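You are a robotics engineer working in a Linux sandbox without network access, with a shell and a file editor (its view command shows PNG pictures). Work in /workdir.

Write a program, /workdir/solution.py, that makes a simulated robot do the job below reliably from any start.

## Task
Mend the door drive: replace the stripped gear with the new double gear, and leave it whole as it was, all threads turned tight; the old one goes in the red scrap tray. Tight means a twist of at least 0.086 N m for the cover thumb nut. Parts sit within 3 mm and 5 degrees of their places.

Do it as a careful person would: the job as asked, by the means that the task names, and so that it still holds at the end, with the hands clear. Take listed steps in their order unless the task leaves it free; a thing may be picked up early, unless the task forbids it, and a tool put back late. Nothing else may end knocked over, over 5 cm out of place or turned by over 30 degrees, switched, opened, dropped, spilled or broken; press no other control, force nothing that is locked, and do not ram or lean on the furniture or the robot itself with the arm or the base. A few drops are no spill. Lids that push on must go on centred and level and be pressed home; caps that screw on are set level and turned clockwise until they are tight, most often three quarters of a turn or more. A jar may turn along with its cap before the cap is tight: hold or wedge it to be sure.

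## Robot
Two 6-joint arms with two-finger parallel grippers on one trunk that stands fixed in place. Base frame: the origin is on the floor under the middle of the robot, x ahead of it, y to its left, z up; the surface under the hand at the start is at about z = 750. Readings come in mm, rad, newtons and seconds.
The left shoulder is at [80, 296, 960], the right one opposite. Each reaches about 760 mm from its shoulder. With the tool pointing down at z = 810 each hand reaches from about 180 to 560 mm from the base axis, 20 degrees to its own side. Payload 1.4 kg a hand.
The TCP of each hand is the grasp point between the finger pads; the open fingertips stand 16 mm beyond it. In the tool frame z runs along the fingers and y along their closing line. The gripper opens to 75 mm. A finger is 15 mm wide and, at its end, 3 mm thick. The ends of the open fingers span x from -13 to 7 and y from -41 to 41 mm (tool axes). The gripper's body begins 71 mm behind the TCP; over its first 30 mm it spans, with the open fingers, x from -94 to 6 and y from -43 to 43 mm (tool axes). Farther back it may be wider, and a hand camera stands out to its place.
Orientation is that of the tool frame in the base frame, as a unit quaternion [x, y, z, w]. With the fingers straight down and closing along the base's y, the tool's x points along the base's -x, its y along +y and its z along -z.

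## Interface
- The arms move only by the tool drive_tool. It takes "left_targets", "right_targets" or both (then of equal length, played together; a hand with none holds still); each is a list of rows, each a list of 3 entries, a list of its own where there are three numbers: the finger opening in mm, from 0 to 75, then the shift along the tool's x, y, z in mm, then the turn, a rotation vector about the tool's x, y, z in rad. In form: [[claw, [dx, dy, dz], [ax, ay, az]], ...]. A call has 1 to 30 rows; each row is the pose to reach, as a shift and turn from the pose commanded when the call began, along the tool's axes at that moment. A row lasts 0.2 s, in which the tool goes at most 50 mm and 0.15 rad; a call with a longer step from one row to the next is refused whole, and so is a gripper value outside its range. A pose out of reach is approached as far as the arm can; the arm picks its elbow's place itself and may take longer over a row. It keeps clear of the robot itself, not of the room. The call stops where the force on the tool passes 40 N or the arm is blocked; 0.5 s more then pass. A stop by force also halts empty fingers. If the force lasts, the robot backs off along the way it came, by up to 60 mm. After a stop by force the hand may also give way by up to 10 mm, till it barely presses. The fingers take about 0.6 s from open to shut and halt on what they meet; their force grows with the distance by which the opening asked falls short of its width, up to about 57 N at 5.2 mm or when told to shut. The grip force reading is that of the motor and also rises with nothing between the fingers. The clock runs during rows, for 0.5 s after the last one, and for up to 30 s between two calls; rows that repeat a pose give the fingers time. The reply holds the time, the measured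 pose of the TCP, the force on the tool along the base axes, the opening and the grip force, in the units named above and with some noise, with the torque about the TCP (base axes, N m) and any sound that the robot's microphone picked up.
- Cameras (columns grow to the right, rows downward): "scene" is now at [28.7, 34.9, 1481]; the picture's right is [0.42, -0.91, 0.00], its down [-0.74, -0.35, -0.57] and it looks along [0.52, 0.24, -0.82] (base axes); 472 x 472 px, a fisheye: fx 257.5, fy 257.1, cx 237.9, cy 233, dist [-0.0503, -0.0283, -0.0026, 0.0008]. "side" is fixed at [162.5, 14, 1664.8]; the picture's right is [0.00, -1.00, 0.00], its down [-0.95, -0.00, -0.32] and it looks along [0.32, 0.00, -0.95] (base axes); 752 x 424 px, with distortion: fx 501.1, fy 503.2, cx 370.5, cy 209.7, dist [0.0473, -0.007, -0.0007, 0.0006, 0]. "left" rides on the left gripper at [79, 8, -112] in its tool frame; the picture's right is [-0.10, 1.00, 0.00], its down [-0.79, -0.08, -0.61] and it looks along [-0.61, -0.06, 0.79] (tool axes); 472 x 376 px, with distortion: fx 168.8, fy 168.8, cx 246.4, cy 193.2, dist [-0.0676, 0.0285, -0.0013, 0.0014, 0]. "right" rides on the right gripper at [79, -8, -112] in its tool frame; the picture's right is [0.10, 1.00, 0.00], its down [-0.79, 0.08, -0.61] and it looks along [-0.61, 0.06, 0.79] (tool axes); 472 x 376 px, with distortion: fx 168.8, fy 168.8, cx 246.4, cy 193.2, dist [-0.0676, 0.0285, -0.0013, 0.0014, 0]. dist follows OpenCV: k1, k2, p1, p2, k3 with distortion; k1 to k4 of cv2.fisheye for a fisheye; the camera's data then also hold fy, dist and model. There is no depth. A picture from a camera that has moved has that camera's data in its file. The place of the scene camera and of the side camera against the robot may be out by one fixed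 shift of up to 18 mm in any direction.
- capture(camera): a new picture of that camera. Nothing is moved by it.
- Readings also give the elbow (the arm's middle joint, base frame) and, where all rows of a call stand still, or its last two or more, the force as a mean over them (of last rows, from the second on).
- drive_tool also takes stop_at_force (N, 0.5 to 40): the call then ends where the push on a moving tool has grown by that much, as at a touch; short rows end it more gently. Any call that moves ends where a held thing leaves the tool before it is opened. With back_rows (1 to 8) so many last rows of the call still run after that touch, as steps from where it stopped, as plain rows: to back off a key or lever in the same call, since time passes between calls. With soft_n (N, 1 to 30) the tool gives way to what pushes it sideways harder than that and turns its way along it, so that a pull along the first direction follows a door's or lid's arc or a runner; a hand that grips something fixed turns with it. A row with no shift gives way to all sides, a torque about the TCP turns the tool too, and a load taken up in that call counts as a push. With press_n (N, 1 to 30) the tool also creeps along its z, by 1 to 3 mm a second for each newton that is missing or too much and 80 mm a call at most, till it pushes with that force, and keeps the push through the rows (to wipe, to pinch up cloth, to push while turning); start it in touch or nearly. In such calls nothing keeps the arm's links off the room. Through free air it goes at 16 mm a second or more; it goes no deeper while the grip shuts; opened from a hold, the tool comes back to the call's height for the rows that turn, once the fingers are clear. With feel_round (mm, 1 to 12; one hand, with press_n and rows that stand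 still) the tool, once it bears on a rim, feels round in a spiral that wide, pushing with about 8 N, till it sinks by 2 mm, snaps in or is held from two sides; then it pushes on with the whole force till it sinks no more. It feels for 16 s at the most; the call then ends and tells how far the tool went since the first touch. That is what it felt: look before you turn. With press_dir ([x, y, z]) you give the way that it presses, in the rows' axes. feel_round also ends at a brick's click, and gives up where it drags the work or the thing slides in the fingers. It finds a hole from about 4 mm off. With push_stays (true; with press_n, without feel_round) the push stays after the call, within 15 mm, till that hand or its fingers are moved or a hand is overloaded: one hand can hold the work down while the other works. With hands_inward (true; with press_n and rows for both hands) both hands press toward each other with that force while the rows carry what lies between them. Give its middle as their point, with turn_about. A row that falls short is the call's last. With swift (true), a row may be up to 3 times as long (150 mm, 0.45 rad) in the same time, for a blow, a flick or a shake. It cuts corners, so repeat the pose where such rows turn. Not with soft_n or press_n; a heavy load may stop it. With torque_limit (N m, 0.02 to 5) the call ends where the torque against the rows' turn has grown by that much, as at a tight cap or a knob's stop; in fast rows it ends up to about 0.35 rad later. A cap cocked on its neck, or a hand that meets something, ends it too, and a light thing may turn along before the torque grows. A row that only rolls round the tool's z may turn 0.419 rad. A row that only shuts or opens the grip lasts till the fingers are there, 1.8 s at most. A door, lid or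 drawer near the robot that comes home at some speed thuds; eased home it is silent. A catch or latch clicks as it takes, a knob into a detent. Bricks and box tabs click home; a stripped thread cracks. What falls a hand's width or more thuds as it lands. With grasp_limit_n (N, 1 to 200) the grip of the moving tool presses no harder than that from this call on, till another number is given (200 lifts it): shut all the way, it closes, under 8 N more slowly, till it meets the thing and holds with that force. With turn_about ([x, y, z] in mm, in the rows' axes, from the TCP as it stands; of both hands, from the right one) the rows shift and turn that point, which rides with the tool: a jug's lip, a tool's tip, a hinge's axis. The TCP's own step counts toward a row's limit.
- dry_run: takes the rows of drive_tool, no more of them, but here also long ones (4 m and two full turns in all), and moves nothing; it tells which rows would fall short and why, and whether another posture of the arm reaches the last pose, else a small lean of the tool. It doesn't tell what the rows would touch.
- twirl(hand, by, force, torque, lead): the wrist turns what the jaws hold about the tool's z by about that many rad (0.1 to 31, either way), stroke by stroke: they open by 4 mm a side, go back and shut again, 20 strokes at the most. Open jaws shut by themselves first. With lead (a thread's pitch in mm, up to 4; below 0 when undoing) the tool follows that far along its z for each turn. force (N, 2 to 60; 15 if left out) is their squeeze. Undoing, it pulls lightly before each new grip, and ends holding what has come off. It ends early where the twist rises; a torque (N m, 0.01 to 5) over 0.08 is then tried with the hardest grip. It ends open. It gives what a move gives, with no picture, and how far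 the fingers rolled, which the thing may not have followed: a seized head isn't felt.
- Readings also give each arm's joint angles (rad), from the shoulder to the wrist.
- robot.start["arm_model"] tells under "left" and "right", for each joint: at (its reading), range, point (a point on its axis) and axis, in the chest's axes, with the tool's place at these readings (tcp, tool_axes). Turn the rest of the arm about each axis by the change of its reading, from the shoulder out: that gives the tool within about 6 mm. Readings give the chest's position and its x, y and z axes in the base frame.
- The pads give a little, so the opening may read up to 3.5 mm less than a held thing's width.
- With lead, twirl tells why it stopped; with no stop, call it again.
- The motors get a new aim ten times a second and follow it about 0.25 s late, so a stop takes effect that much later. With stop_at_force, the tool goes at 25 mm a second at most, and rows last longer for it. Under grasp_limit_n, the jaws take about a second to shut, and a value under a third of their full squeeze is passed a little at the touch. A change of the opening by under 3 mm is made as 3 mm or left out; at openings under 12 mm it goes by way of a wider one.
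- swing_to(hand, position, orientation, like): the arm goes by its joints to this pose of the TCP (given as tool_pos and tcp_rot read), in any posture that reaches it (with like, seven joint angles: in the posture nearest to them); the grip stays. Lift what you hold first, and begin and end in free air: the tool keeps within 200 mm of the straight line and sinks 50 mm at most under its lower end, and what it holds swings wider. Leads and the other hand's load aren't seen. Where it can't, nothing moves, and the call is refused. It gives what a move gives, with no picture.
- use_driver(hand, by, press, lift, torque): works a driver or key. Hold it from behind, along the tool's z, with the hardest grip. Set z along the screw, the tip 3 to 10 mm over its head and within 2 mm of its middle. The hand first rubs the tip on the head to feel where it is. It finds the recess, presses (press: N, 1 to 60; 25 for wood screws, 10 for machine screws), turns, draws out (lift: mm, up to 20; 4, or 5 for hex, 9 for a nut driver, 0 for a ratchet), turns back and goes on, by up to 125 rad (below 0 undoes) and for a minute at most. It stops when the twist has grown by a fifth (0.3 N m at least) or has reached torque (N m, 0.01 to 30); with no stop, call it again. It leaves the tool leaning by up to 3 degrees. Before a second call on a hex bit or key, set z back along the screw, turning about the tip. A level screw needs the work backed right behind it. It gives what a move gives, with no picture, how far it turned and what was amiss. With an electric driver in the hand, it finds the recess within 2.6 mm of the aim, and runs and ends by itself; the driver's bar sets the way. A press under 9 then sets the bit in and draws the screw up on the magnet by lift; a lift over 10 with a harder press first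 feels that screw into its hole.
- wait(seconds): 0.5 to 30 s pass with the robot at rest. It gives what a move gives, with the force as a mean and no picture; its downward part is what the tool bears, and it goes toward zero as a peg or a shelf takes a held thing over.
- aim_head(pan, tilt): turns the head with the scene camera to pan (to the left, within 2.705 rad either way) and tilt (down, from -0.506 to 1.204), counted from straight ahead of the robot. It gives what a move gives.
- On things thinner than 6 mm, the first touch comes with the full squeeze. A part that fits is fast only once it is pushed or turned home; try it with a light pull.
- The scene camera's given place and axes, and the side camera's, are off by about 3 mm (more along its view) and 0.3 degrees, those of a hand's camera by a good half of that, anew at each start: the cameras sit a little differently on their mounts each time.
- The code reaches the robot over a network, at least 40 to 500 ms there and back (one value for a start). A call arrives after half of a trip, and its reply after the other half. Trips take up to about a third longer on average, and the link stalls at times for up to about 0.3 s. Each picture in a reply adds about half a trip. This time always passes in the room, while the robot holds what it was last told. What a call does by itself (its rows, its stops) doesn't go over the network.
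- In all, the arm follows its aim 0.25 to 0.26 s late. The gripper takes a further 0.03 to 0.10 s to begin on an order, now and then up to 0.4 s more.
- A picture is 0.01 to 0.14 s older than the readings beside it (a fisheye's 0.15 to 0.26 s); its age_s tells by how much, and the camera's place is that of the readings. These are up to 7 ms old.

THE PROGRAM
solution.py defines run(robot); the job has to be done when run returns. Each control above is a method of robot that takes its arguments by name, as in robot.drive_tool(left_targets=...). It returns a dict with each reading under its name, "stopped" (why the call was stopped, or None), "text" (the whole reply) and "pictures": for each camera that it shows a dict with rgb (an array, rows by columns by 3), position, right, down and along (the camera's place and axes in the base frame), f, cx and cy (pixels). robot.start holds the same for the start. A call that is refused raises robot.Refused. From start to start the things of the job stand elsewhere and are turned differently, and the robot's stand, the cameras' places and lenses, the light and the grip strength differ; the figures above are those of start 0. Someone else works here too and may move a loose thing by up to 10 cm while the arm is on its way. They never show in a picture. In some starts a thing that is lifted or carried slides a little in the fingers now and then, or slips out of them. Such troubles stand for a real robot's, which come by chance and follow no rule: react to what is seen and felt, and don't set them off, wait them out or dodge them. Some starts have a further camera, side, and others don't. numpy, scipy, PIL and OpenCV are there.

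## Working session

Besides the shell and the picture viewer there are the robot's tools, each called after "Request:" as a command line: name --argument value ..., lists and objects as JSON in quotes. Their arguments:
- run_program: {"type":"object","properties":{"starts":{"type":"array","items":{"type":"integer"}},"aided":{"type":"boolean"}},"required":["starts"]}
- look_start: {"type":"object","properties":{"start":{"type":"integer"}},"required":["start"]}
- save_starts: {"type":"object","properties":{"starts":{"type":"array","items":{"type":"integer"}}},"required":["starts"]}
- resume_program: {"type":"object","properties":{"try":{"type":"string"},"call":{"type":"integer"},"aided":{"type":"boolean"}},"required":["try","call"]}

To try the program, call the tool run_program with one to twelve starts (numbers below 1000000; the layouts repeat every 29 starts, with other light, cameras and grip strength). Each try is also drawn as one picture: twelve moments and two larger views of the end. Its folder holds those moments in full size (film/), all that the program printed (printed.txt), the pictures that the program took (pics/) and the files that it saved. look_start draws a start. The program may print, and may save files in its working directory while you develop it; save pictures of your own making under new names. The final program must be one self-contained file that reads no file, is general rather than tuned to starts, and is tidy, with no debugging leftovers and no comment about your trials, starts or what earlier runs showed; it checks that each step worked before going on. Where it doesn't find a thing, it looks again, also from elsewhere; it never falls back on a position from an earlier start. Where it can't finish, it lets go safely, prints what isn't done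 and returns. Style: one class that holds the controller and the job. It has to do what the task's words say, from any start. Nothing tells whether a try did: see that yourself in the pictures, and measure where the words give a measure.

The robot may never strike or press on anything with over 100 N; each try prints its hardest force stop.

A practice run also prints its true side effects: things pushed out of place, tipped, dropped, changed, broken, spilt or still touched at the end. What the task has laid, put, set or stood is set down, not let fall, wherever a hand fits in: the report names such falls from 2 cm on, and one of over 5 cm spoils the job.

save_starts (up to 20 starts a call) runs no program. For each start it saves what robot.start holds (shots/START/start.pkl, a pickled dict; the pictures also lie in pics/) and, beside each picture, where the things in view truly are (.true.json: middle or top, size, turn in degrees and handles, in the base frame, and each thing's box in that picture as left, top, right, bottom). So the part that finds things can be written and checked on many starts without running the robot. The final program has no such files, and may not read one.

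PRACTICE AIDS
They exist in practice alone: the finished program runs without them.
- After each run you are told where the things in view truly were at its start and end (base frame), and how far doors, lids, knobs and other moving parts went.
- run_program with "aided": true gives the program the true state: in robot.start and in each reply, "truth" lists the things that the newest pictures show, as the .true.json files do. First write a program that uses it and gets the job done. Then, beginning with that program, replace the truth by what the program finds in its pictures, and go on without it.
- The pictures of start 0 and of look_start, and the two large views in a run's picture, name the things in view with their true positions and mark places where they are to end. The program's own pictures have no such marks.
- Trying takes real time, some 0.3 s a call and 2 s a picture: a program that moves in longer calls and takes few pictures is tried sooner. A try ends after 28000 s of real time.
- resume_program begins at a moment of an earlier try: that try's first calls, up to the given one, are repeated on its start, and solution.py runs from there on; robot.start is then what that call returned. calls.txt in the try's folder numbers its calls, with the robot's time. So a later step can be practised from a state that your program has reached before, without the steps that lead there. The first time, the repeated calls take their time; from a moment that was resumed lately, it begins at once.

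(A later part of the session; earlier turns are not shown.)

```bash
cd /workdir; ls dev dev/snap; wc -l dev/job.py; sed -n 1,420p dev/job.py
```

```text
dev:
__pycache__
b1.py
b1_0.pkl
b1_1.pkl
b1r.py
b1v.py
b2v.py
b3.py
bund.pkl
core.py
core_old.py
devt.py
ds.pkl
ds.py
e1.py
e2.py
e3.py
ed.py
exp.py
holds.pkl
job.py
job_v1.py
lg.sh
mock.py
n1.py
n2.py
off.py
p1.py
p2.py
pk.py
rec.py
show.py
snap
t1.py
t10.py
t11.py
t12.py
t13.py
t14.py
t15.py
t16.py
t17.py
t2.py
t20.py
t21.py
t22.py
t23.py
t24.py
t25.py
t3.py
t4.py
t5.py
t6.py
t7.py
t8.py
t9.py
t_scene.py

dev/snap:
job_014.py
job_017.py
job_019.py
sol_wrapper.py
1415 dev/job.py
"""Mends the door drive: nut, cover and gears off, the new double gear in, all back on, the old gear into the tray.

The arms are soft and their readings are off by degrees, so every hand picture is fitted to the outlines of
the board and the drive. That gives the hand's true pose. All poses are in the board's frame: the origin is on
its top, x runs along it and y away from the robot. Lengths are in mm, angles in rad.
"""
from types import SimpleNamespace

import cv2
import numpy as np
from scipy.spatial.transform import Rotation

UP = np.array([0.0, 0.0, 1.0])
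BOARD_TOP = 758.0
JOINTS = [0, 1, 3, 4, 5, 6]
JOINT_FRICTION = np.array([0.005, 0.015, 0.010, 0.008, 0.005, 0.006])
BEND_RANGE = np.array([1.0, 0.7, 0.7, 0.7, 0.7, 2.5])
LEANS = np.radians([12, 19, 26, 33, 40, 6, 0])
MOST_LEAN = 0.39
STUD_TOP = 76.0
THREAD_PITCH, THREAD_LENGTH = 0.8, 4.5
TWIST = 0.1
# Where parts are laid aside if there is room, from the drive's middle.
NUT_PLACE, GEAR_PLACE, COVER_PLACE, HAND_OVER_PLACE = (-140, -10), (-135, 50), (10, -105), (-125, -90)


def block(x, y, low, high):
    return np.array([[i * x, j * y, z] for i in (-1, 1) for j in (-1, 1) for z in (low, high)], float)


def drum(radius, low, high):
    return np.array([[radius * np.cos(a), radius * np.sin(a), z]
                     for a in np.arange(24) * np.pi / 12 for z in (low, high)])


# A thing's shape is a list of convex solids; where pictures show less of the first one, `faces` holds that.
# A part also has: its seat on the drive, its height when it rests on the tip of its shaft, how far it sinks at
# least once it is on the shaft, where on it the fingers go, how much deeper when it lies loose, how wide it is there,
# and the opening and the squeeze.
DOUBLE_GEAR = dict(shape=[drum(21.2, 0, 5), drum(7.5, 5, 12), drum(6, 12, 25)], faces=[drum(21.5, 1.8, 5)], radius=21,
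                   seat=(-25, 0, 36), perch=62.0, sink=3.5, grip=20, width=11.7, claw=32, squeeze=57)
THINGS = {
    "board": dict(shape=[block(300, 128, -0.01, 0)], colour="green"),
    "drive": dict(shape=[block(85.8, 42, 0, 8.7), block(68, 27, 8, 32), block(63.5, 22.5, 32, 35.3)]),
    "works": dict(shape=[drum(8, 36, 48) - [51, 0, 0], drum(2, 36, 62) - [25, 0, 0], drum(3, 36, 77),
                         drum(8, 36, 48) + [24, 0, 0], block(10, 10, 8, 32) - [45, 33, 0]], seat=(0, 0, 0)),
    "tray": dict(shape=[block(48, 43, 0, 18)], colour="red"),
    "cover": dict(shape=[block(68, 27, 0, 34)], faces=[block(68, 27, 33.9, 34)], colour="blue",
                  seat=(0, 0, 33), perch=46.0, sink=4, grip=19, width=54, claw=75, squeeze=26),
    "nut": dict(shape=[drum(8.9, 0, 13)], faces=[drum(8.9, 12.9, 13)], radius=9, shades=("light", "dark"),
                seat=(0, 0, 67), perch=STUD_TOP, sink=2.5, grip=10, dip=1.5, width=16.7, claw=38, squeeze=30),
    "output gear": dict(shape=[drum(18.9, 0, 5), drum(6, 5, 18)], faces=[drum(18.9, 3, 5)], radius=19, shades=("dark",),
                        seat=(0, 0, 43), perch=STUD_TOP, sink=3.5, grip=14, dip=1.5, width=12, claw=32, squeeze=57),
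    "old gear": dict(DOUBLE_GEAR, faces=[drum(21.2, 3, 5)], shades=("tan",)),
    "new gear": dict(DOUBLE_GEAR, shades=("light",)),
}
# The robot's own base and shoulders, from the point under its middle at the board's height.
BODY = [block(160, 400, 0, 105)] + [block(50, 50, 105, 280) + [80, y, 0] for y in (-296, 296)]


class Trouble(Exception):
    """A step can't be done."""


class Dropped(Trouble):
    """A part has left the fingers."""


class OutOfReach(Trouble):
    """A hand can't get at a part."""


# ---------------------------------------------------------------- geometry

def turn(vector):
    return cv2.Rodrigues(np.asarray(vector, float))[0]


def turn_of(matrix):
    return Rotation.from_matrix(matrix).as_rotvec()


def spin(yaw):
    return turn([0, 0, yaw])


def yaw_of(matrix):
    return np.arctan2(matrix[1, 0], matrix[0, 0])


def wrap(angle, period=2 * np.pi):
    return (angle + period / 2) % period - period / 2


def hand_axes(heading, lean):
    """Tool axes with the camera looking along `heading` and the fingers leaning that way."""
    return spin(heading) @ turn([0, -lean, 0]) @ np.diag([-1.0, 1.0, -1.0])


def heading_of(tool):
    return np.arctan2(-tool[0, 1], tool[1, 1])


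def make_thing(name):
    thing = SimpleNamespace(name=name, p=None, R=np.eye(3), faces=THINGS[name]["shape"], colour="plain", radius=0,
                            dip=0.0, mounted=False, rise=0.0)
    vars(thing).update(THINGS[name])
    thing.girth = cv2.arcLength(cv2.convexHull(thing.shape[0][:, :2].astype(np.float32)), True)
    return thing


def placed(thing, solids=None):
    return [solid @ thing.R.T + thing.p for solid in solids or thing.shape]


def lattice(xs, ys, zs):
    return np.stack(np.meshgrid(xs, ys, zs), -1).reshape(-1, 3).astype(float)


def finger_points(opening, side):
    """Points on one finger, in the tool's frame."""
    z = np.array([17, 5, -8, -20, -44, -68])
    back, thick = np.interp(-z, [-17, 68], [-13, -70]), np.interp(-z, [-17, 20, 68], [4, 16, 30])
    return np.concatenate([lattice([b, b / 2, 8], side * (opening / 2 + np.array([0, t])), [h])
                           for h, b, t in zip(z, back, thick)])


def hand_points(opening):
    """Points on the fingers, the gripper's body and its camera, in the tool's frame."""
    return np.concatenate([finger_points(opening, -1), finger_points(opening, 1),
                           lattice(np.linspace(-94, 20, 6), np.linspace(-44, 44, 5), [-71]),
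                           lattice([55, 79, 103], [-30, 0, 30], [-90, -125])])


def gap(points, thing):
    """How far the points stay from the boxes round a thing's solids."""
    local = (points - thing.p) @ thing.R
    return min(np.linalg.norm(np.maximum(0, np.maximum(s.min(0) - local, local - s.max(0))), axis=-1).min()
               for s in thing.shape)


# ---------------------------------------------------------------- kinematics

def forward(arm, q):
    """Tool position, tool axes and Jacobian at the joint angles q."""
    R, t, points, axes = np.eye(3), np.zeros(3), [], []
    for point, axis, angle in zip(arm.points, arm.axes, q - arm.zero):
        points.append(R @ point + t)
        axes.append(R @ axis)
        Q = turn(axis * angle)
        t, R = t + R @ (point - Q @ point), R @ Q
    p = R @ arm.tcp + t
    return p, R @ arm.tool, np.hstack([np.cross(axes, p - np.array(points)), axes]).T


def inverse(arm, p, R, q, limits=(-9, 9)):
    """Joint angles near q that give the pose, and by how much they miss it. At a limit the tool's lean gives."""
    weight = np.array([1, 1, 1, 80, 80, 80.0])
    q = np.clip(q, *limits)
    for _ in range(30):
        at, axes, J = forward(arm, q)
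        miss, J = np.r_[p - at, turn_of(R @ axes.T)] * weight, J * weight[:, None]
        free = np.ones(6, bool)
        for _ in range(3):
            step = np.linalg.solve((J * free).T @ (J * free) + 2 * np.eye(6), (J * free).T @ miss)
            free &= ~((q <= limits[0]) & (step < 0) | (q >= limits[1]) & (step > 0))
        if np.abs(step).max() < 1e-5:
            break
        q = np.clip(q + step * min(1, 0.3 / np.abs(step).max()), *limits)
    return q, np.abs(miss).max()


def likeness(postures, others):
    return np.exp(-0.5 * (((postures[..., None, :] - others) / BEND_RANGE) ** 2).sum(-1))


def bend(arm, q):
    """How far the true joint angles lie from the readings q, by the pictures so far."""
    return (arm.bend_mean + likeness(q, arm.postures) @ arm.bend_weights
            + arm.bend_rest * np.exp(-0.5 * (((q - arm.bend_at) / BEND_RANGE / 0.25) ** 2).sum()))


def learn_bend(arm, offset, lasting):
    """Take in an offset seen at the present posture; one that isn't lasting counts until the next one."""
    if lasting:
        arm.postures, arm.offsets = np.vstack([arm.postures, arm.q]), np.vstack([arm.offsets, offset])
        arm.bend_mean = arm.offsets.mean(0)
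        arm.bend_weights = np.linalg.solve(likeness(arm.postures, arm.postures) + 0.02 * np.eye(len(arm.postures)),
                                           arm.offsets - arm.bend_mean)
    arm.bend_at = arm.q
    arm.bend_rest = arm.bend_rest + offset - bend(arm, arm.q)


def true_pose(arm, q):
    return forward(arm, q + bend(arm, q))[:2]


def solve(arm, p, R, q, margin=0.0):
    """Joint readings near q at which the tool truly has the pose, and by how much they miss it."""
    for _ in range(2):
        offset = bend(arm, q)
        q, miss = inverse(arm, p, R, q + offset, arm.limits + offset + [[margin], [-margin]])
        q = q - offset
    return q, miss


def radial(arm, p):
    """The heading that points from the arm's shoulder to p."""
    return np.arctan2(*(p - arm.points[0])[1::-1])


def posture(arm, p, R, margin=0.0):
    """As `solve`, for a pose anywhere."""
    q = inverse(arm, p, hand_axes(radial(arm, p), LEANS[1]), arm.zero, arm.limits)[0]
    return solve(arm, p, R, q, margin)


def off_body(arm, q):
    """How far the hand stays from the robot's own body at the readings q."""
    p, R, _ = forward(arm, q)
    return gap(hand_points(75) @ R.T + p, arm.body)


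def reaches(arm, p, R, margin=0.04):
    q, miss = posture(arm, p, R, margin)
    return miss < 0.3 and off_body(arm, q) > 8


# ---------------------------------------------------------------- pictures

def balanced(rgb):
    """The picture with its colour cast taken out, by the board's green."""
    r, g, b = np.moveaxis(cv2.blur(rgb, (5, 5))[::2, ::2] + 1, -1, 0)
    board = (g > 1.2 * r) & (g < 1.8 * r) & (g > 1.08 * b) & (g > 80) & (g < 235)
    if board.sum() < 200:
        return rgb
    return rgb * np.float32([np.median((g / r)[board]) / 1.5, 1, np.median((g / b)[board]) / 1.25]).clip(0.9, 1.1)


def make_view(picture):
    """A picture with its camera and, for each colour, a map of where it is and one whose edges are sharp."""
    rgb = balanced(picture["rgb"].astype(np.float32))
    soft = cv2.GaussianBlur(rgb, (0, 0), 0.8) + 6
    log, (r, g, b) = np.log(soft), np.moveaxis(soft, -1, 0)
    gr, gb = log[..., 1] - log[..., 0], log[..., 1] - log[..., 2]
    green = (np.minimum(g - r, 2.2 * (g - b)) / np.minimum(g, 120) / 0.16 - 0.6).clip(0, 1)
    light = np.minimum((g / cv2.dilate(g, np.ones((9, 9))) - 0.45) / 0.3, (0.75 - gr) / 0.15).clip(0, 1)
    blue = np.minimum((gr - gb - 0.25) / 0.2, (0.02 - gb) / 0.1).clip(0, 1)
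    red = np.minimum((-gr - 0.35) / 0.2, (0.55 - gb) / 0.2).clip(0, 1)
    axes = np.array([picture["right"], picture["down"], picture["along"]]).T
    return SimpleNamespace(
        rgb=rgb, log=log, green=(green * light, rgb[..., 1] / 2), plain=(1 - green, rgb @ np.float32([0.62, -1, 0.38])),
        blue=(blue, rgb[..., 2] - rgb[..., 1]), red=(red, rgb[..., 0] - rgb[..., 1]), free=np.ones(g.shape, np.uint8),
        p=np.array(picture["position"], float), R=Rotation.from_matrix(axes).as_matrix(),
        f=np.array([picture["f"], picture.get("fy", picture["f"])]), c=np.array([picture["cx"], picture["cy"]]),
        dist=np.array(picture.get("dist", np.zeros(5)), float), fisheye=picture.get("model") == "fisheye")


def project(view, points):
    X, k = (np.asarray(points, float) - view.p) @ view.R, view.dist
    if view.fisheye:
        r = np.hypot(X[..., 0], X[..., 1]) + 1e-9
        a = np.arctan2(r, X[..., 2])
        gain = a * (1 + k[0] * a ** 2 + k[1] * a ** 4 + k[2] * a ** 6 + k[3] * a ** 8) / r
        u, unseen = X[..., :2] * gain[..., None], a > 1.1
    else:
        z = np.maximum(X[..., 2], 1e-3)
        x, y = X[..., 0] / z, X[..., 1] / z
        r2 = x * x + y * y
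        gain = 1 + r2 * (k[0] + r2 * (k[1] + r2 * k[4]))
        u = np.stack([x * gain + 2 * k[2] * x * y + k[3] * (r2 + 2 * x * x),
                      y * gain + k[2] * (r2 + 2 * y * y) + 2 * k[3] * x * y], -1)
        unseen = r2 > 4
    return np.where(unseen[..., None], 20.0, u) * view.f + view.c


def sample(image, pixels):
    grid = pixels.reshape(len(pixels), -1, 2).astype(np.float32)
    values = cv2.remap(image, grid[..., 0], grid[..., 1], cv2.INTER_CUBIC, borderMode=cv2.BORDER_REPLICATE)
    return values.reshape(pixels.shape[:-1] + image.shape[2:])


def in_sight(view, pixels):
    h, w = view.free.shape
    i = np.clip(pixels.round().astype(int), 0, [w - 1, h - 1])
    return (pixels > 3).all(-1) & (pixels < [w - 4, h - 4]).all(-1) & (view.free[i[..., 1], i[..., 0]] > 0)


def mask_out(view, points):
    pixels = project(view, points)
    pixels = pixels[np.abs(pixels).max(1) < 2000]
    if len(pixels) > 2:
        cv2.fillConvexPoly(view.free, cv2.convexHull(pixels.round().astype(np.int32)), 0)


def plan(view, colour, xs, ys, z):
    """A colour's map as if seen from straight above at height z: the points, the map and what is in sight."""
    points = lattice(xs, ys, [z]).reshape(len(ys), len(xs), 3)
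    pixels = project(view, points)
    seen = in_sight(view, pixels)
    return points, sample(getattr(view, colour)[0], pixels).clip(0, 1) * seen, seen


def shadow(eye, points):
    """Where the points appear on the plane z = 0, as seen from `eye`."""
    return eye[:2] + (points[..., :2] - eye[:2]) * eye[2] / np.maximum(eye[2] - points[..., 2:], 1)


def hull(eye, solid):
    """The corners of a convex solid that make up its outline, anticlockwise."""
    return solid[cv2.convexHull(shadow(eye, solid).astype(np.float32), returnPoints=False)[:, 0]]


def clearance(eye, points, solid):
    """How far outside the solid's outline the points appear."""
    corners = shadow(eye, hull(eye, solid))
    sides = np.roll(corners, -1, 0) - corners
    normals = sides[:, ::-1] * [1, -1] / (np.linalg.norm(sides, axis=1, keepdims=True) + 1e-9)
    return (shadow(eye, points) @ normals.T - (corners * normals).sum(1)).max(-1)


def outline(view, thing, others, step, faces=False):
    """Points and tangents along a thing's outline, where it is in sight and no other thing is in line with it."""
    solids, parts = placed(thing, thing.faces if faces else thing.shape), []
    rivals = [(solid, 1) for solid in solids + placed(thing)[len(solids):]]
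    rivals += [(solid, 3) for other in others for solid in placed(other)]
    for solid in solids:
        corners = hull(view.p, solid)
        corners = np.vstack([corners, corners[:1]])
        run = np.r_[0, np.cumsum(np.linalg.norm(np.diff(shadow(view.p, corners), axis=0), axis=1))]
        at = np.arange(step / 2, run[-1], step)
        a, b = (np.column_stack([np.interp(at + s, run, column) for column in corners.T]) for s in (-0.2, 0.2))
        keep = in_sight(view, project(view, a))
        for rival, margin in rivals:
            if rival is not solid:
                keep &= clearance(view.p, a, rival) > margin
        parts.append(np.stack([(a + b) / 2, b - a], 1)[keep])
    return np.concatenate(parts)


def edge_frames(view, edges):
    u = project(view, edges[:, 0])
    t = project(view, edges[:, 0] + edges[:, 1]) - u
    t /= np.linalg.norm(t, axis=1, keepdims=True) + 1e-9
    return u, t, t[:, ::-1] * [-1, 1]


def find_edges(view, edges, colour, reach):
    """Where the colour falls off across the model's edges: their points, and the pixels and normals found."""
    if not len(edges):
        return np.zeros((0, 3)), np.zeros((0, 2)), np.zeros((0, 2))
    inside, sharp = getattr(view, colour)
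    u, t, n = edge_frames(view, edges)
    s = np.arange(-reach - 1.5, reach + 1.51, 0.5)
    profiles = [sample(image, u[:, None] + s[:, None] * n[:, None]) for image in (inside, sharp)]
    fall, drop = (profile[:, :-6] - profile[:, 6:] for profile in profiles)
    fall, s = fall * (drop > 3), s[3:-3]
    best = np.argmax(fall * (1 - 0.3 * np.abs(s) / reach), 1)
    e, s = u + s[best, None] * n, np.arange(-2.5, 2.51, 0.5)
    for _ in range(3):
        line = e[:, None] + s[:, None] * n[:, None]
        profile = sum(sample(sharp, line + k * t[:, None]) for k in (-1, 0, 1)) / 3
        slope = np.maximum(-np.diff(profile), 0) ** 2 + 1e-9
        e = e + (slope @ (s[1:] - 0.25) / slope.sum(1))[:, None] * n
    found = (fall[np.arange(len(u)), best] > 0.45) & (profile[:, :2].mean(1) - profile[:, -2:].mean(1) > 5)
    found &= in_sight(view, e)
    return edges[found, 0], e[found], n[found]


def fit(residual, x, steps, stiffness, scale):
    """Robust Gauss-Newton fit from x, drawn towards zero; gives the solution and its residuals."""
    stiffness = np.diag(stiffness)
    for _ in range(4):
        r = residual(x)
        J = np.array([(residual(x + d) - r) / d.sum() for d in np.diag(steps)]).T
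        w = 1 / (1 + (r / scale) ** 2)
        x = x - np.linalg.solve(J.T @ (J * w[:, None]) + stiffness, J.T @ (w * r) + stiffness @ x)
    return x, residual(x)


def centre_on_bore(view, cover):
    """Shift the cover along its length onto the dark spot of its bore."""
    xs = np.arange(-16, 16.1, 0.25)
    centres = lattice(xs, [0], [cover.shape[0][:, 2].max()]) @ cover.R.T + cover.p
    inner, outer = (sample(view.log[..., 2], project(view, centres[:, None] + drum(radius, 0, 0))).mean(1)
                    for radius in (1.5, 5))
    weights = np.maximum(outer - inner - 0.6 * (outer - inner).max(), 0)
    if (outer - inner).max() > 0.15:
        cover.p = cover.p + cover.R[:, 0] * (weights @ xs / weights.sum())


def fit_thing(view, thing, others, firmness=0.1, least=25):
    """Shift and turn a thing until its outline lies on the picture's edges; gives the share of it that does.

    From near by, the outline's size also tells the height; `firmness` draws that towards the height it had.
    A shorter stretch of outline in sight than `least` lowers the share.
    """
    p, R, x = thing.p, thing.R, np.zeros(4)
    near, step = np.linalg.norm(view.p - p) < 230, 1.5 if thing.radius else 4
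    for reach, scale in ((8, 3), (4, 1.5), (2, 0.8), (2, 0.6)):
        edges = outline(view, thing, others, step, near or thing.radius)
        if thing.radius:
            edges = edges[clearance(view.p, edges[:, 0], THINGS["board"]["shape"][0]) < -3]
        else:
            edges = edges[clearance(view.p, edges[:, 0], placed(thing)[0]) > -1.5]
        points, e, n = find_edges(view, edges, thing.colour, reach)
        if len(points) < 8:
            return 0
        local = (points - thing.p) @ thing.R

        def residual(x):
            thing.p, thing.R = p + x[:3], spin(x[3]) @ R
            return ((project(view, local @ thing.R.T + thing.p) - e) * n).sum(1)

        stiffness = [1e-3, 1e-3, firmness if near and reach < 8 else 1e6, 1e9 if thing.radius else 1]
        x, r = fit(residual, x, [1e-2, 1e-2, 1e-2, 1e-4], stiffness, scale)
    if near and thing.name == "cover":
        centre_on_bore(view, thing)
    good = n[np.abs(r) < 1.2]
    sought = max(len(edges), max(least, 0.45 * thing.girth) / step)
```

```bash
cd /workdir; sed -n 420,900p dev/job.py
```

```text
    sought = max(len(edges), max(least, 0.45 * thing.girth) / step)
    return len(good) / sought if np.linalg.eigvalsh(good.T @ good)[0] > 1.5 else 0


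def shade(view, thing):
    """How a round thing looks beside the board: tan, light or dark."""
    top, colours = thing.faces[0][:, 2].max(), []
    for radius in (0.7 * thing.radius, thing.radius + 6):
        pixels = project(view, drum(radius, top, top) + thing.p)
        pixels = pixels[in_sight(view, pixels)]
        if not len(pixels):
            return None
        colours.append(sample(view.log, pixels))
    board = np.median(colours[1], 0)
    red, _, blue = np.median(colours[0], 0) - board
    return "tan" if red - blue > 0.55 else "light" if np.percentile(colours[0][:, 1], 85) > board[1] else "dark"


def round_guesses(view, thing, others):
    """Places on the board where a patch of a round thing's size lies."""
    step, top = 2.0, thing.faces[0][:, 2].max()
    points, plain, seen = plan(view, "plain", np.arange(-330, 331, step), np.arange(-160, 161, step), top)
    seen &= clearance(view.p, points, THINGS["board"]["shape"][0]) < -3
    for solid in (solid for other in others for solid in placed(other)):
        seen &= clearance(view.p, points, solid) > 2
    reach = np.arange(-40, 41, step)
    away = np.hypot(*np.meshgrid(reach, reach))
    zones = away < 0.8 * thing.radius, (away > thing.radius + 3) & (away < thing.radius + 11)

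    def mean(image, zone):
        count = cv2.filter2D(seen.astype(float), -1, zone.astype(float))
        return cv2.filter2D(image * seen.astype(float), -1, zone.astype(float)) / np.maximum(count, 0.4 * zone.sum())

    score = (mean(plain, zones[0]) + mean(1 - plain, zones[1]) - 1) * (np.abs(points[..., :2]) < [296, 124]).all(-1)
    for _ in range(8):
        best = np.unravel_index(score.argmax(), score.shape)
        if score[best] < 0.35:
            break
        yield points[best] * [1, 1, 0], thing.R
        score[np.linalg.norm(points - points[best], axis=-1) < 2 * thing.radius] = 0


def box_guesses(view, thing, base):
    """The place and turn of the largest patch of a thing's colour over the board."""
    z = base + 0.7 * thing.shape[0][:, 2].max()
    points, colour, _ = plan(view, thing.colour, np.arange(-310, 311, 2), np.arange(-140, 131, 2), z)
    patches = cv2.morphologyEx((colour > 0.5).astype(np.uint8), cv2.MORPH_OPEN, np.ones((5, 5), np.uint8))
    count, labels, stats, _ = cv2.connectedComponentsWithStats(patches)
    for label in 1 + np.argsort(-stats[1:, cv2.CC_STAT_AREA])[:2]:
        (x, y), (a, b), angle = cv2.minAreaRect(points[labels == label, :2].astype(np.float32))
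        yaw = wrap(np.radians(angle) + (a < b) * np.pi / 2, np.pi)
        for turned in (yaw, wrap(yaw + np.pi / 2, np.pi)):
            yield np.array([x, y, base]), spin(turned)


def find_board(view):
    """The place and turn of the light green oblong ahead of the robot, and the share of it that is seen."""
    step, best = 6.0, (-1, None, None)
    points, green, _ = plan(view, "green", np.arange(-100, 1100, step), np.arange(-700, 700, step), 0)
    light = sample(view.log[..., 0] + view.log[..., 1], project(view, points))
    if (green > 0.8).sum() < 500:
        return best
    green = green * ((light - np.median(light[green > 0.8]) + 1.3) / 0.6).clip(0, 1)
    grid = np.stack(np.meshgrid(*[np.arange(-360, 361, step)] * 2), -1)
    for yaw in np.radians(np.arange(-180, 0, 1.5)):
        outside = (np.abs(grid @ spin(yaw)[:2, :2]) - [300, 128]).max(-1)
        kernel = np.select([outside < 0, outside < 40], [1.0, -1.0], 0)
        score = cv2.filter2D(green, -1, kernel, borderType=cv2.BORDER_CONSTANT) / kernel.clip(0).sum()
        if score.max() > best[0]:
            best = score.max(), points[np.unravel_index(score.argmax(), score.shape)], spin(yaw)
    return best


def landmarks(view, things):
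    """The outlines of the board and of the drive, each with the colour inside it."""
    for name, step in (("board", 8), ("drive", 3.5)):
        others = [thing for thing in things if thing.name not in (name, "board")]
        thing = next(thing for thing in things if thing.name == name)
        yield thing, outline(view, thing, others, step)


def rough_turn(view, things):
    """The turn of the view that brings the landmarks about onto their outlines."""
    sides = []
    for thing, edges in landmarks(view, things):
        outward = np.cross(edges[:, 1], UP)
        outward *= np.linalg.norm(edges[:, :1] - view.p, axis=-1) / (np.linalg.norm(outward, axis=1)[:, None] + 1e-9)
        pairs = np.stack([edges[:, 0] - 0.03 * outward, edges[:, 0] + 0.03 * outward], 1)
        sides.append((pairs, cv2.GaussianBlur(getattr(view, thing.colour)[0], (0, 0), 2)))

    def score(vector):
        turned, total = SimpleNamespace(**dict(vars(view), R=turn(vector) @ view.R)), 0
        for pairs, inside in sides:
            u = project(turned, pairs)
            i = u[in_sight(view, u).all(1)].round().astype(int)
            total += (inside[i[:, 0, 1], i[:, 0, 0]] - inside[i[:, 1, 1], i[:, 1, 0]]).sum()
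        return total

    steps = np.arange(-0.18, 0.19, 0.03)
    return max(lattice(steps, steps, steps[2:-2:2]) @ view.R.T, key=score)


def fit_view(view, things, doubt, drive_play, first_turn=(0, 0, 0)):
    """Fit the view's pose, and the drive's on the board, to the landmarks.

    Gives the shares of all landmarks and of the drive's that agree.
    """
    drive = next(thing for thing in things if thing.name == "drive")
    p, R, centre, axes, x = view.p, view.R, drive.p, drive.R, np.r_[0.0, 0, 0, first_turn, 0, 0, 0]
    stiffness = np.r_[np.repeat([0.04, 2500], 3) / doubt ** 2, np.array([0.5, 0.5, 5e3]) / drive_play ** 2]
    view.R = turn(first_turn) @ R
    for reach, scale in ((12, 4), (7, 2), (4, 1), (2, 0.4), (2, 0.3)):
        marks = list(landmarks(view, things))
        found = [find_edges(view, edges, thing.colour, reach) for thing, edges in marks]
        if sum(len(points) for points, _, _ in found) < 25:
            return 0, 0
        (fixed, _, _), (points, _, _) = found
        e, n = (np.concatenate([part[i] for part in found]) for i in (1, 2))
        local = (points - drive.p) @ drive.R

        def residual(x):
            view.p, view.R = p + x[:3], turn(x[3:6]) @ R
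            drive.p, drive.R = centre + [x[6], x[7], 0], spin(x[8]) @ axes
            return ((project(view, np.vstack([fixed, local @ drive.R.T + drive.p])) - e) * n).sum(1)

        x, r = fit(residual, x, [1e-2] * 3 + [1e-4] * 3 + [1e-2, 1e-2, 1e-4], stiffness, scale)
    good = np.abs(r) < 0.7
    sought = [len(edges) for _, edges in marks]
    return good.sum() / sum(sought), good[len(fixed):].sum() / sought[1] if sought[1] > 15 else 1


def find_thing(view, thing, others, anywhere=True, firmness=0.1):
    """Find a loose thing on the board, first where it is thought to be; it stays there if it isn't found."""
    before = thing.p, thing.R

    def guesses():
        if before[0] is not None:
            yield before
        if anywhere:
            yield from round_guesses(view, thing, others) if thing.radius else box_guesses(view, thing, 0)

    def looks_right():
        in_place = before[0] is not None and np.linalg.norm((thing.p - before[0])[:2]) < 10
        return in_place or not thing.radius or shade(view, thing) in thing.shades

    for thing.p, thing.R in guesses():
        if (fit_thing(view, thing, others if thing.radius else [], firmness, 55 if anywhere else 25) > 0.65
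                and (np.abs(thing.p) < [300, 128, 14]).all() and all(gap(thing.p, other) > 5 for other in others)
                and looks_right()):
            return True
    thing.p, thing.R = before
    return False


# ---------------------------------------------------------------- the robot and its job

class Mender:
    def __init__(self, robot):
        self.robot = robot
        self.origin, self.frame = BOARD_TOP * UP, np.eye(3)
        self.things = {name: make_thing(name) for name in THINGS}
        self.board, self.drive, self.tray = (self.things[name] for name in ("board", "drive", "tray"))
        self.cover, self.nut, self.output_gear, self.old_gear, self.new_gear = (
            self.things[name] for name in ("cover", "nut", "output gear", "old gear", "new gear"))
        self.body = SimpleNamespace(name="robot", shape=BODY, p=np.zeros(3), R=np.eye(3))
        self.left, self.right = self.make_arm("left", 1), self.make_arm("right", -1)
        self.head, self.turns = None, 0.0
        self.take_readings(robot.start)
        for arm in (self.left, self.right):
            arm.aim = arm.q

    def make_arm(self, hand, side):
        start = self.robot.start
        model, camera = start["arm_model"][hand], make_view(start["pictures"][hand])
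        chest, origin = np.array(start["chest axes"]).T, start["chest position"] - self.origin
        axes = np.array(model["axis"])[JOINTS] @ chest.T
        tool = Rotation.from_quat(start[hand + "_tcp_rot"]).as_matrix()
        zero, limits = np.array(model["at"])[JOINTS], np.array(model["range"])[JOINTS].T + [[0.04], [-0.04]]
        limits[0, 2] = 0.35
        arm = SimpleNamespace(
            name=hand, zero=zero, limits=limits, points=np.array(model["point"])[JOINTS] @ chest.T + origin,
            axes=axes / np.linalg.norm(axes, axis=1, keepdims=True), tcp=chest @ model["tcp"] + origin,
            tool=Rotation.from_matrix(chest @ np.array(model["tool_axes"]).T).as_matrix(),
            eye=tool.T @ (camera.p - start[hand + "_tool_pos"]), eye_axes=tool.T @ camera.R,
            postures=np.zeros((0, 6)), offsets=np.zeros((0, 6)), bend_weights=np.zeros((0, 6)),
            bend_mean=np.zeros(6), bend_rest=np.zeros(6), bend_at=zero,
            body=self.body, grasp=np.array([-2, 0, 10.0]), claw=75.0, held=None)
        arm.park = posture(arm, np.array([230, 370 * side, 215.0]), hand_axes(0, LEANS[0]))[0]
        return arm

    def move_frame(self, p, R):
        """From here on, poses are in the frame that lies at (p, R) in the present one."""
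        self.origin, self.frame = self.origin + self.frame @ p, self.frame @ R
        self.body.p, self.body.R = (self.body.p - p) @ R, R.T @ self.body.R
        for arm in (self.left, self.right):
            arm.points, arm.tcp, arm.axes, arm.tool = (arm.points - p) @ R, (arm.tcp - p) @ R, arm.axes @ R, R.T @ arm.tool

    # ------------------------------------------------------------ where things are

    def known(self, *but):
        return [thing for thing in self.things.values() if thing.p is not None and not any(thing is b for b in but)]

    def seat(self, thing):
        return self.drive.p + self.drive.R @ thing.seat

    def carry_along(self):
        """Keep what is on the drive with the drive, and what is held with the hand."""
        for thing in self.things.values():
            if thing.mounted:
                thing.p, thing.R = self.seat(thing) + thing.rise * UP, self.drive.R
        for arm in (self.left, self.right):
            if arm.held:
                p, R = self.pose(arm)
                arm.held.p, arm.held.R = p + R @ arm.hold[0], R @ arm.hold[1]

    def room(self, p, R, opening, load=None, but=(), floor=-99):
        """How far a hand at (p, R), with the points of its load, stays from the things, the leaflet and a floor."""
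        points = hand_points(opening) if load is None else np.vstack([hand_points(opening), load])
        points = points @ R.T + p
        behind = 0.8 * (140 + 0.7 * points[:, 2] - points[:, 1]).min()
        return min([behind, points[:, 2].min() - floor] + [gap(points, thing) for thing in self.known(*but)])

    # ------------------------------------------------------------ moving

    def take_readings(self, reply):
        for arm in (self.left, self.right):
            p = (reply[arm.name + "_tool_pos"] - self.origin) @ self.frame
            R = self.frame.T @ Rotation.from_quat(reply[arm.name + "_tcp_rot"]).as_matrix()
            arm.q = inverse(arm, p, R, np.array(reply[arm.name + "_joint angles"])[JOINTS])[0]
            arm.opening = reply[arm.name + "_opening"]
            arm.support = reply[arm.name + "_contact_force"][2]
            arm.twist = -R[:, 2] @ self.frame.T @ reply[arm.name + "_ft_torque"]
        self.carry_along()

    def pose(self, arm):
        return true_pose(arm, arm.q)

    def send(self, arm, aims, **options):
        """Play joint aims as rows; gives why that was stopped, or None."""
        rows, last = [], arm.aim
        for aim in aims:
            (a, A, _), (b, B, _) = forward(arm, last), forward(arm, aim)
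            count = int(max(np.linalg.norm(b - a) / 42, np.linalg.norm(turn_of(B @ A.T)) / 0.146)) + 1
            rows, last = rows + list(np.linspace(last, aim, count + 1)[1:]), aim
        for first in range(0, len(rows), 30):
            p0, R0, _ = forward(arm, arm.aim)
            targets = [[float(arm.claw), (R0.T @ (p - p0)).tolist(), turn_of(R0.T @ R).tolist()]
                       for p, R, _ in (forward(arm, row) for row in rows[first:first + 30])]
            reply = self.robot.drive_tool(**{arm.name + "_targets": targets}, **options)
            self.take_readings(reply)
            arm.aim = arm.q if reply["stopped"] else rows[first:first + 30][-1]
            if "out of reach" in reply["text"]:
                arm.aim = arm.q + np.clip(arm.aim - arm.q, -JOINT_FRICTION, JOINT_FRICTION)
            if arm.held and (arm.opening < 0.5 * arm.held.width or "left the tool" in reply["text"]):
                self.lose(arm)
            if reply["stopped"]:
                return reply["stopped"]
        return None

    def lose(self, arm):
        """The held thing has left the fingers: from over its shaft it has gone down that, else it is anywhere."""
        thing = arm.held
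        thing.mounted = bool(np.linalg.norm((thing.p - self.seat(thing))[:2]) < 7)
        thing.p = None
        self.let_go(arm, thing.claw)
        raise Dropped(f"the {thing.name} slipped out of the fingers")

    def follow(self, arm, postures, **options):
        """Take the joints through the postures, each aimed ahead by as much as its friction holds it back."""
        q, lead, aims = arm.q, arm.aim - arm.q, []
        for goal in postures:
            lead = np.clip(lead + (goal - q) * JOINT_FRICTION / 0.001, -JOINT_FRICTION, JOINT_FRICTION)
            q = goal
            aims.append(goal + lead)
        return self.send(arm, aims + aims[-1:], **options)

    def path(self, arm, q, poses):
        postures = []
        for p, R in poses:
            q = solve(arm, p, R, q)[0]
            postures.append(q)
        return postures

    def line(self, arm, q, p, R, step):
        """Postures from q along a straight way to (p, R), slowing towards its end."""
        a, A = true_pose(arm, q)
        swing = turn_of(R @ A.T)
        count = int(1.4 * max(np.linalg.norm(p - a) / step, np.linalg.norm(swing) / 0.1)) + 1
        shares = np.sin(np.linspace(0, np.pi / 2, count + 1)[1:])
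        return self.path(arm, q, [(a + s * (p - a), turn(s * swing) @ A) for s in shares])

    def move(self, arm, p, R, step=7.0):
        return self.follow(arm, self.line(arm, arm.q, p, R, step))

    def rise(self, arm, by):
        p, R = self.pose(arm)
        return self.move(arm, p + by * UP, R, 8.0)

    def travel(self, arm, p, R):
        """Go to a pose by the lowest way that keeps clear of everything."""
        start, axes = self.pose(arm)
        load = None
        if arm.held:
            corners = np.concatenate(arm.held.shape)
            load = lattice(*(np.linspace(a, b, int((b - a) / 20) + 2) for a, b in zip(corners.min(0), corners.max(0))))
            load = load @ arm.hold[1].T + arm.hold[0]
        goal, floor = posture(arm, p, R)[0], 28 * (np.linalg.norm((p - start)[:2]) > 40)
        for height in np.arange(min(start[2], p[2]), 230, 8):
            up = self.line(arm, arm.q, np.r_[start[:2], height], axes, 15) if height > start[2] + 2 else []
            a = up[-1] if up else arm.q
            b = solve(arm, np.r_[p[:2], max(height, p[2])], R, goal)[0]
            count = int(max(np.linalg.norm(p - start) / 25, np.abs(b - a).max() / 0.1)) + 2
            across = [a + (b - a) * s for s in (1 - np.cos(np.linspace(0, np.pi, count + 1))) / 2]
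            if all(self.room(*true_pose(arm, q), max(arm.claw, arm.opening), load, [arm.held], floor) > 14
                   and off_body(arm, q) > 8 for q in across):
                break
        down = self.line(arm, b, p, R, 15) if height > p[2] + 2 else []
        stopped = self.follow(arm, up + across[1:] + down)
        if stopped:
            raise Trouble(f"the {arm.name} arm was stopped on its way: {stopped}")

    def park(self, arm):
        self.travel(arm, *true_pose(arm, arm.park))

    def squeeze(self, arm, force):
        arm.claw = 0
        self.send(arm, [arm.aim] * 3, grasp_limit_n=force)

    def let_go(self, arm, claw):
        arm.held, arm.claw = None, claw
        for _ in range(3):
            self.follow(arm, [arm.q])
            if arm.opening > claw - 5:
                break

    # ------------------------------------------------------------ looking

    def snap(self, arm):
        """A hand picture, placed where the readings put it, with the gripper masked out."""
        view = make_view(self.robot.capture(camera=arm.name)["pictures"][arm.name])
        p, R = self.pose(arm)
        view.p, view.R = p + R @ arm.eye, R @ arm.eye_axes
        finger = np.array([[-14, -2, 19], [9, -2, 19], [-14, 6, 19], [9, 6, 19], [9, -2, -20], [9, 18, -20],
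                           [9, -3, -68], [9, 33, -68], [-70, -3, -68]]) + [0, arm.opening / 2, 0]
        for side in (-1, 1):
            mask_out(view, p + (finger * [1, side, 1]) @ R.T)
        view.free[int(project(view, p + R @ [6, 0, -60])[1]):] = 0
        return view

    def place_view(self, arm, view):
        """Fit a hand picture to the landmarks, from where the readings put it or else from a wide search."""
        start, things = (view.p, view.R, self.drive.p, self.drive.R), self.known() + [self.body]
        for doubt, play, enough in [(1, 0.4, 0.62), (3, 3, 0.45)] if len(arm.postures) else [(25, 8, 0.45)]:
            first_turn = rough_turn(view, things) if doubt > 1 else np.zeros(3)
            view.share, view.drive_share = fit_view(view, things, doubt, play, first_turn)
            if view.share > enough and view.drive_share > 0.3:
                return True
            view.p, view.R, self.drive.p, self.drive.R = start
        return False

    def look(self, arm, in_touch=False):
        """A hand picture; if it can be placed, it corrects what is known of the hand's pose and the drive's."""
        view = self.snap(arm)
        view.placed = self.place_view(arm, view)
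        if view.placed:
            R = view.R @ arm.eye_axes.T
            p = view.p - R @ arm.eye
            if not len(self.left.postures) + len(self.right.postures):
                self.move_frame(self.pose(arm)[0] - p, np.eye(3))
            learn_bend(arm, inverse(arm, p, R, arm.q + bend(arm, arm.q))[0] - arm.q, not in_touch)
            self.carry_along()
        return view

    def spot(self, view, thing, anywhere=True, firmness=0.1):
        return find_thing(view, thing, self.known(thing, self.board) + [self.body], anywhere, firmness)

    def head_view(self):
        view = make_view(self.robot.capture(camera="scene")["pictures"]["scene"])
        view.p, view.R = self.head or (view.p - self.origin, view.R)
        return view

    def find_work(self):
        """With both arms out of the way, find the board, and on it the drive, the tray and the new gear."""
        for arm in (self.right, self.left):
            self.follow(arm, self.line(arm, arm.q, *true_pose(arm, arm.park), 40))
        for pan, tilt in ((0.1, 1.0), (0.5, 0.9), (-0.4, 0.9)):
            self.robot.aim_head(pan=pan, tilt=tilt)
            view = self.head_view()
            share, p, R = find_board(view)
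            if share < 0.4:
                continue
            view.p, view.R = (view.p - p) @ R, R.T @ view.R
            for self.cover.p, self.cover.R in box_guesses(view, self.cover, self.cover.seat[2]):
                if fit_thing(view, self.cover, []) > 0.55:
                    self.move_frame(p, R)
                    self.board.p, self.drive.p, self.drive.R = np.zeros(3), self.cover.p * [1, 1, 0], self.cover.R
                    for thing in (self.things["works"], self.old_gear, self.output_gear, self.cover, self.nut):
                        thing.mounted = True
                    self.carry_along()
                    fit_view(view, self.known(), 2, 8)
                    self.carry_along()
                    self.head = view.p, view.R
                    self.spot(view, self.tray)
                    self.spot(view, self.new_gear)
                    return
        raise Trouble("the door drive was not found")

    def overlook(self, arm, place, height=135):
        """Take a hand picture from well above a place; None if that is out of reach."""
        point = np.r_[place[:2], height]
        ahead = radial(arm, point)
        for lean in LEANS:
            R = hand_axes(np.clip(0, ahead - 1.2, ahead + 1.2) if 0.2 < lean < 0.4 else ahead, lean)
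            if reaches(arm, point - R @ arm.grasp, R):
                self.travel(arm, point - R @ arm.grasp, R)
                return self.look(arm)
        return None

    def search(self, arm, thing):
        """Look for a loose thing with the head camera and then from above all parts of the board."""
        self.park(arm)
        if self.spot(self.head_view(), thing):
            view = self.overlook(arm, thing.p, 100)
            if not view or self.spot(view, thing):
                return
        for place in [(x, y) for x in (-100, -200, 20, 140) for y in (50, -50)]:
            view = self.overlook(arm, place, 100)
            if view and self.spot(view, thing):
                return
        thing.p = None
        raise Trouble(f"the {thing.name} was not found")

    def take_stock(self):
        """See with the head camera whether a loose thing has been moved."""
        view = self.head_view()
        for thing in (self.tray, self.cover, self.new_gear, self.old_gear, self.output_gear, self.nut):
            if thing.mounted or thing is self.left.held or thing is self.right.held:
                continue
            if (thing.p is None or not thing.radius
                    or sample(view.plain[0], project(view, drum(4, 5, 10) + thing.p * [1, 1, 0])).mean() < 0.15):
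                self.spot(view, thing)

    # ------------------------------------------------------------ taking and setting down

    def grip_pose(self, arm, thing, R, above=0.0):
        return thing.p + (thing.grip + above) * UP - R @ arm.grasp, R

    def carry_pose(self, arm, p, yaw):
        """The tool's pose that has the held thing upright at p."""
        R = spin(yaw) @ arm.hold[1].T
        return p - R @ arm.hold[0], R

    def hidden(self, arm, thing, R):
        """Whether the robot's own base hides a thing from the hand that comes to grip it."""
        eye = self.grip_pose(arm, thing, R)[0] + R @ arm.eye
        return clearance(eye, np.concatenate(placed(thing)), placed(self.body)[0]).min() < 5

    def choose_grip(self, arm, thing, least_lean=0.0, blind=False):
        """Tool axes for a grip that is in reach and in sight and has room, with little lean; None if there is none."""
        ahead = radial(arm, thing.p)
        headings = [yaw_of(thing.R)]
        if thing.radius and not thing.mounted:
            wish = np.clip(yaw_of(self.drive.R), ahead - 1.4, ahead + 1.4) if arm is self.left else ahead
            headings = [wish] + sorted(ahead + np.arange(-1.6, 1.7, 0.2), key=lambda heading: abs(heading - wish))
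        but = [thing] + ([other for other in self.known() if other.mounted] + [self.drive]) * thing.mounted
        for lean in sorted(LEANS, key=lambda lean: lean < least_lean):
            for heading in headings:
                p, R = self.grip_pose(arm, thing, hand_axes(heading, lean))
                if (self.room(p, R, thing.claw, but=but + [self.board]) > 5 and (blind or not self.hidden(arm, thing, R))
                        and all(reaches(arm, p + z * UP, R, 0.04 if thing.mounted else 0.15) for z in (0, 30))):
                    return R
        return None

    def close_in(self, arm, thing, R):
        """Bring the open fingers round a thing in stages, with a look at each; False if it isn't there."""
        top = max(STUD_TOP * thing.mounted, np.concatenate(placed(thing))[:, 2].max())
        first, hidden = top + 22 - thing.p[2] - thing.grip, self.hidden(arm, thing, R)
        arm.claw = thing.claw
        self.travel(arm, *self.grip_pose(arm, thing, R, first))
        for stage, above in enumerate((11, 0, 0, 0)):
            before = thing.p
```

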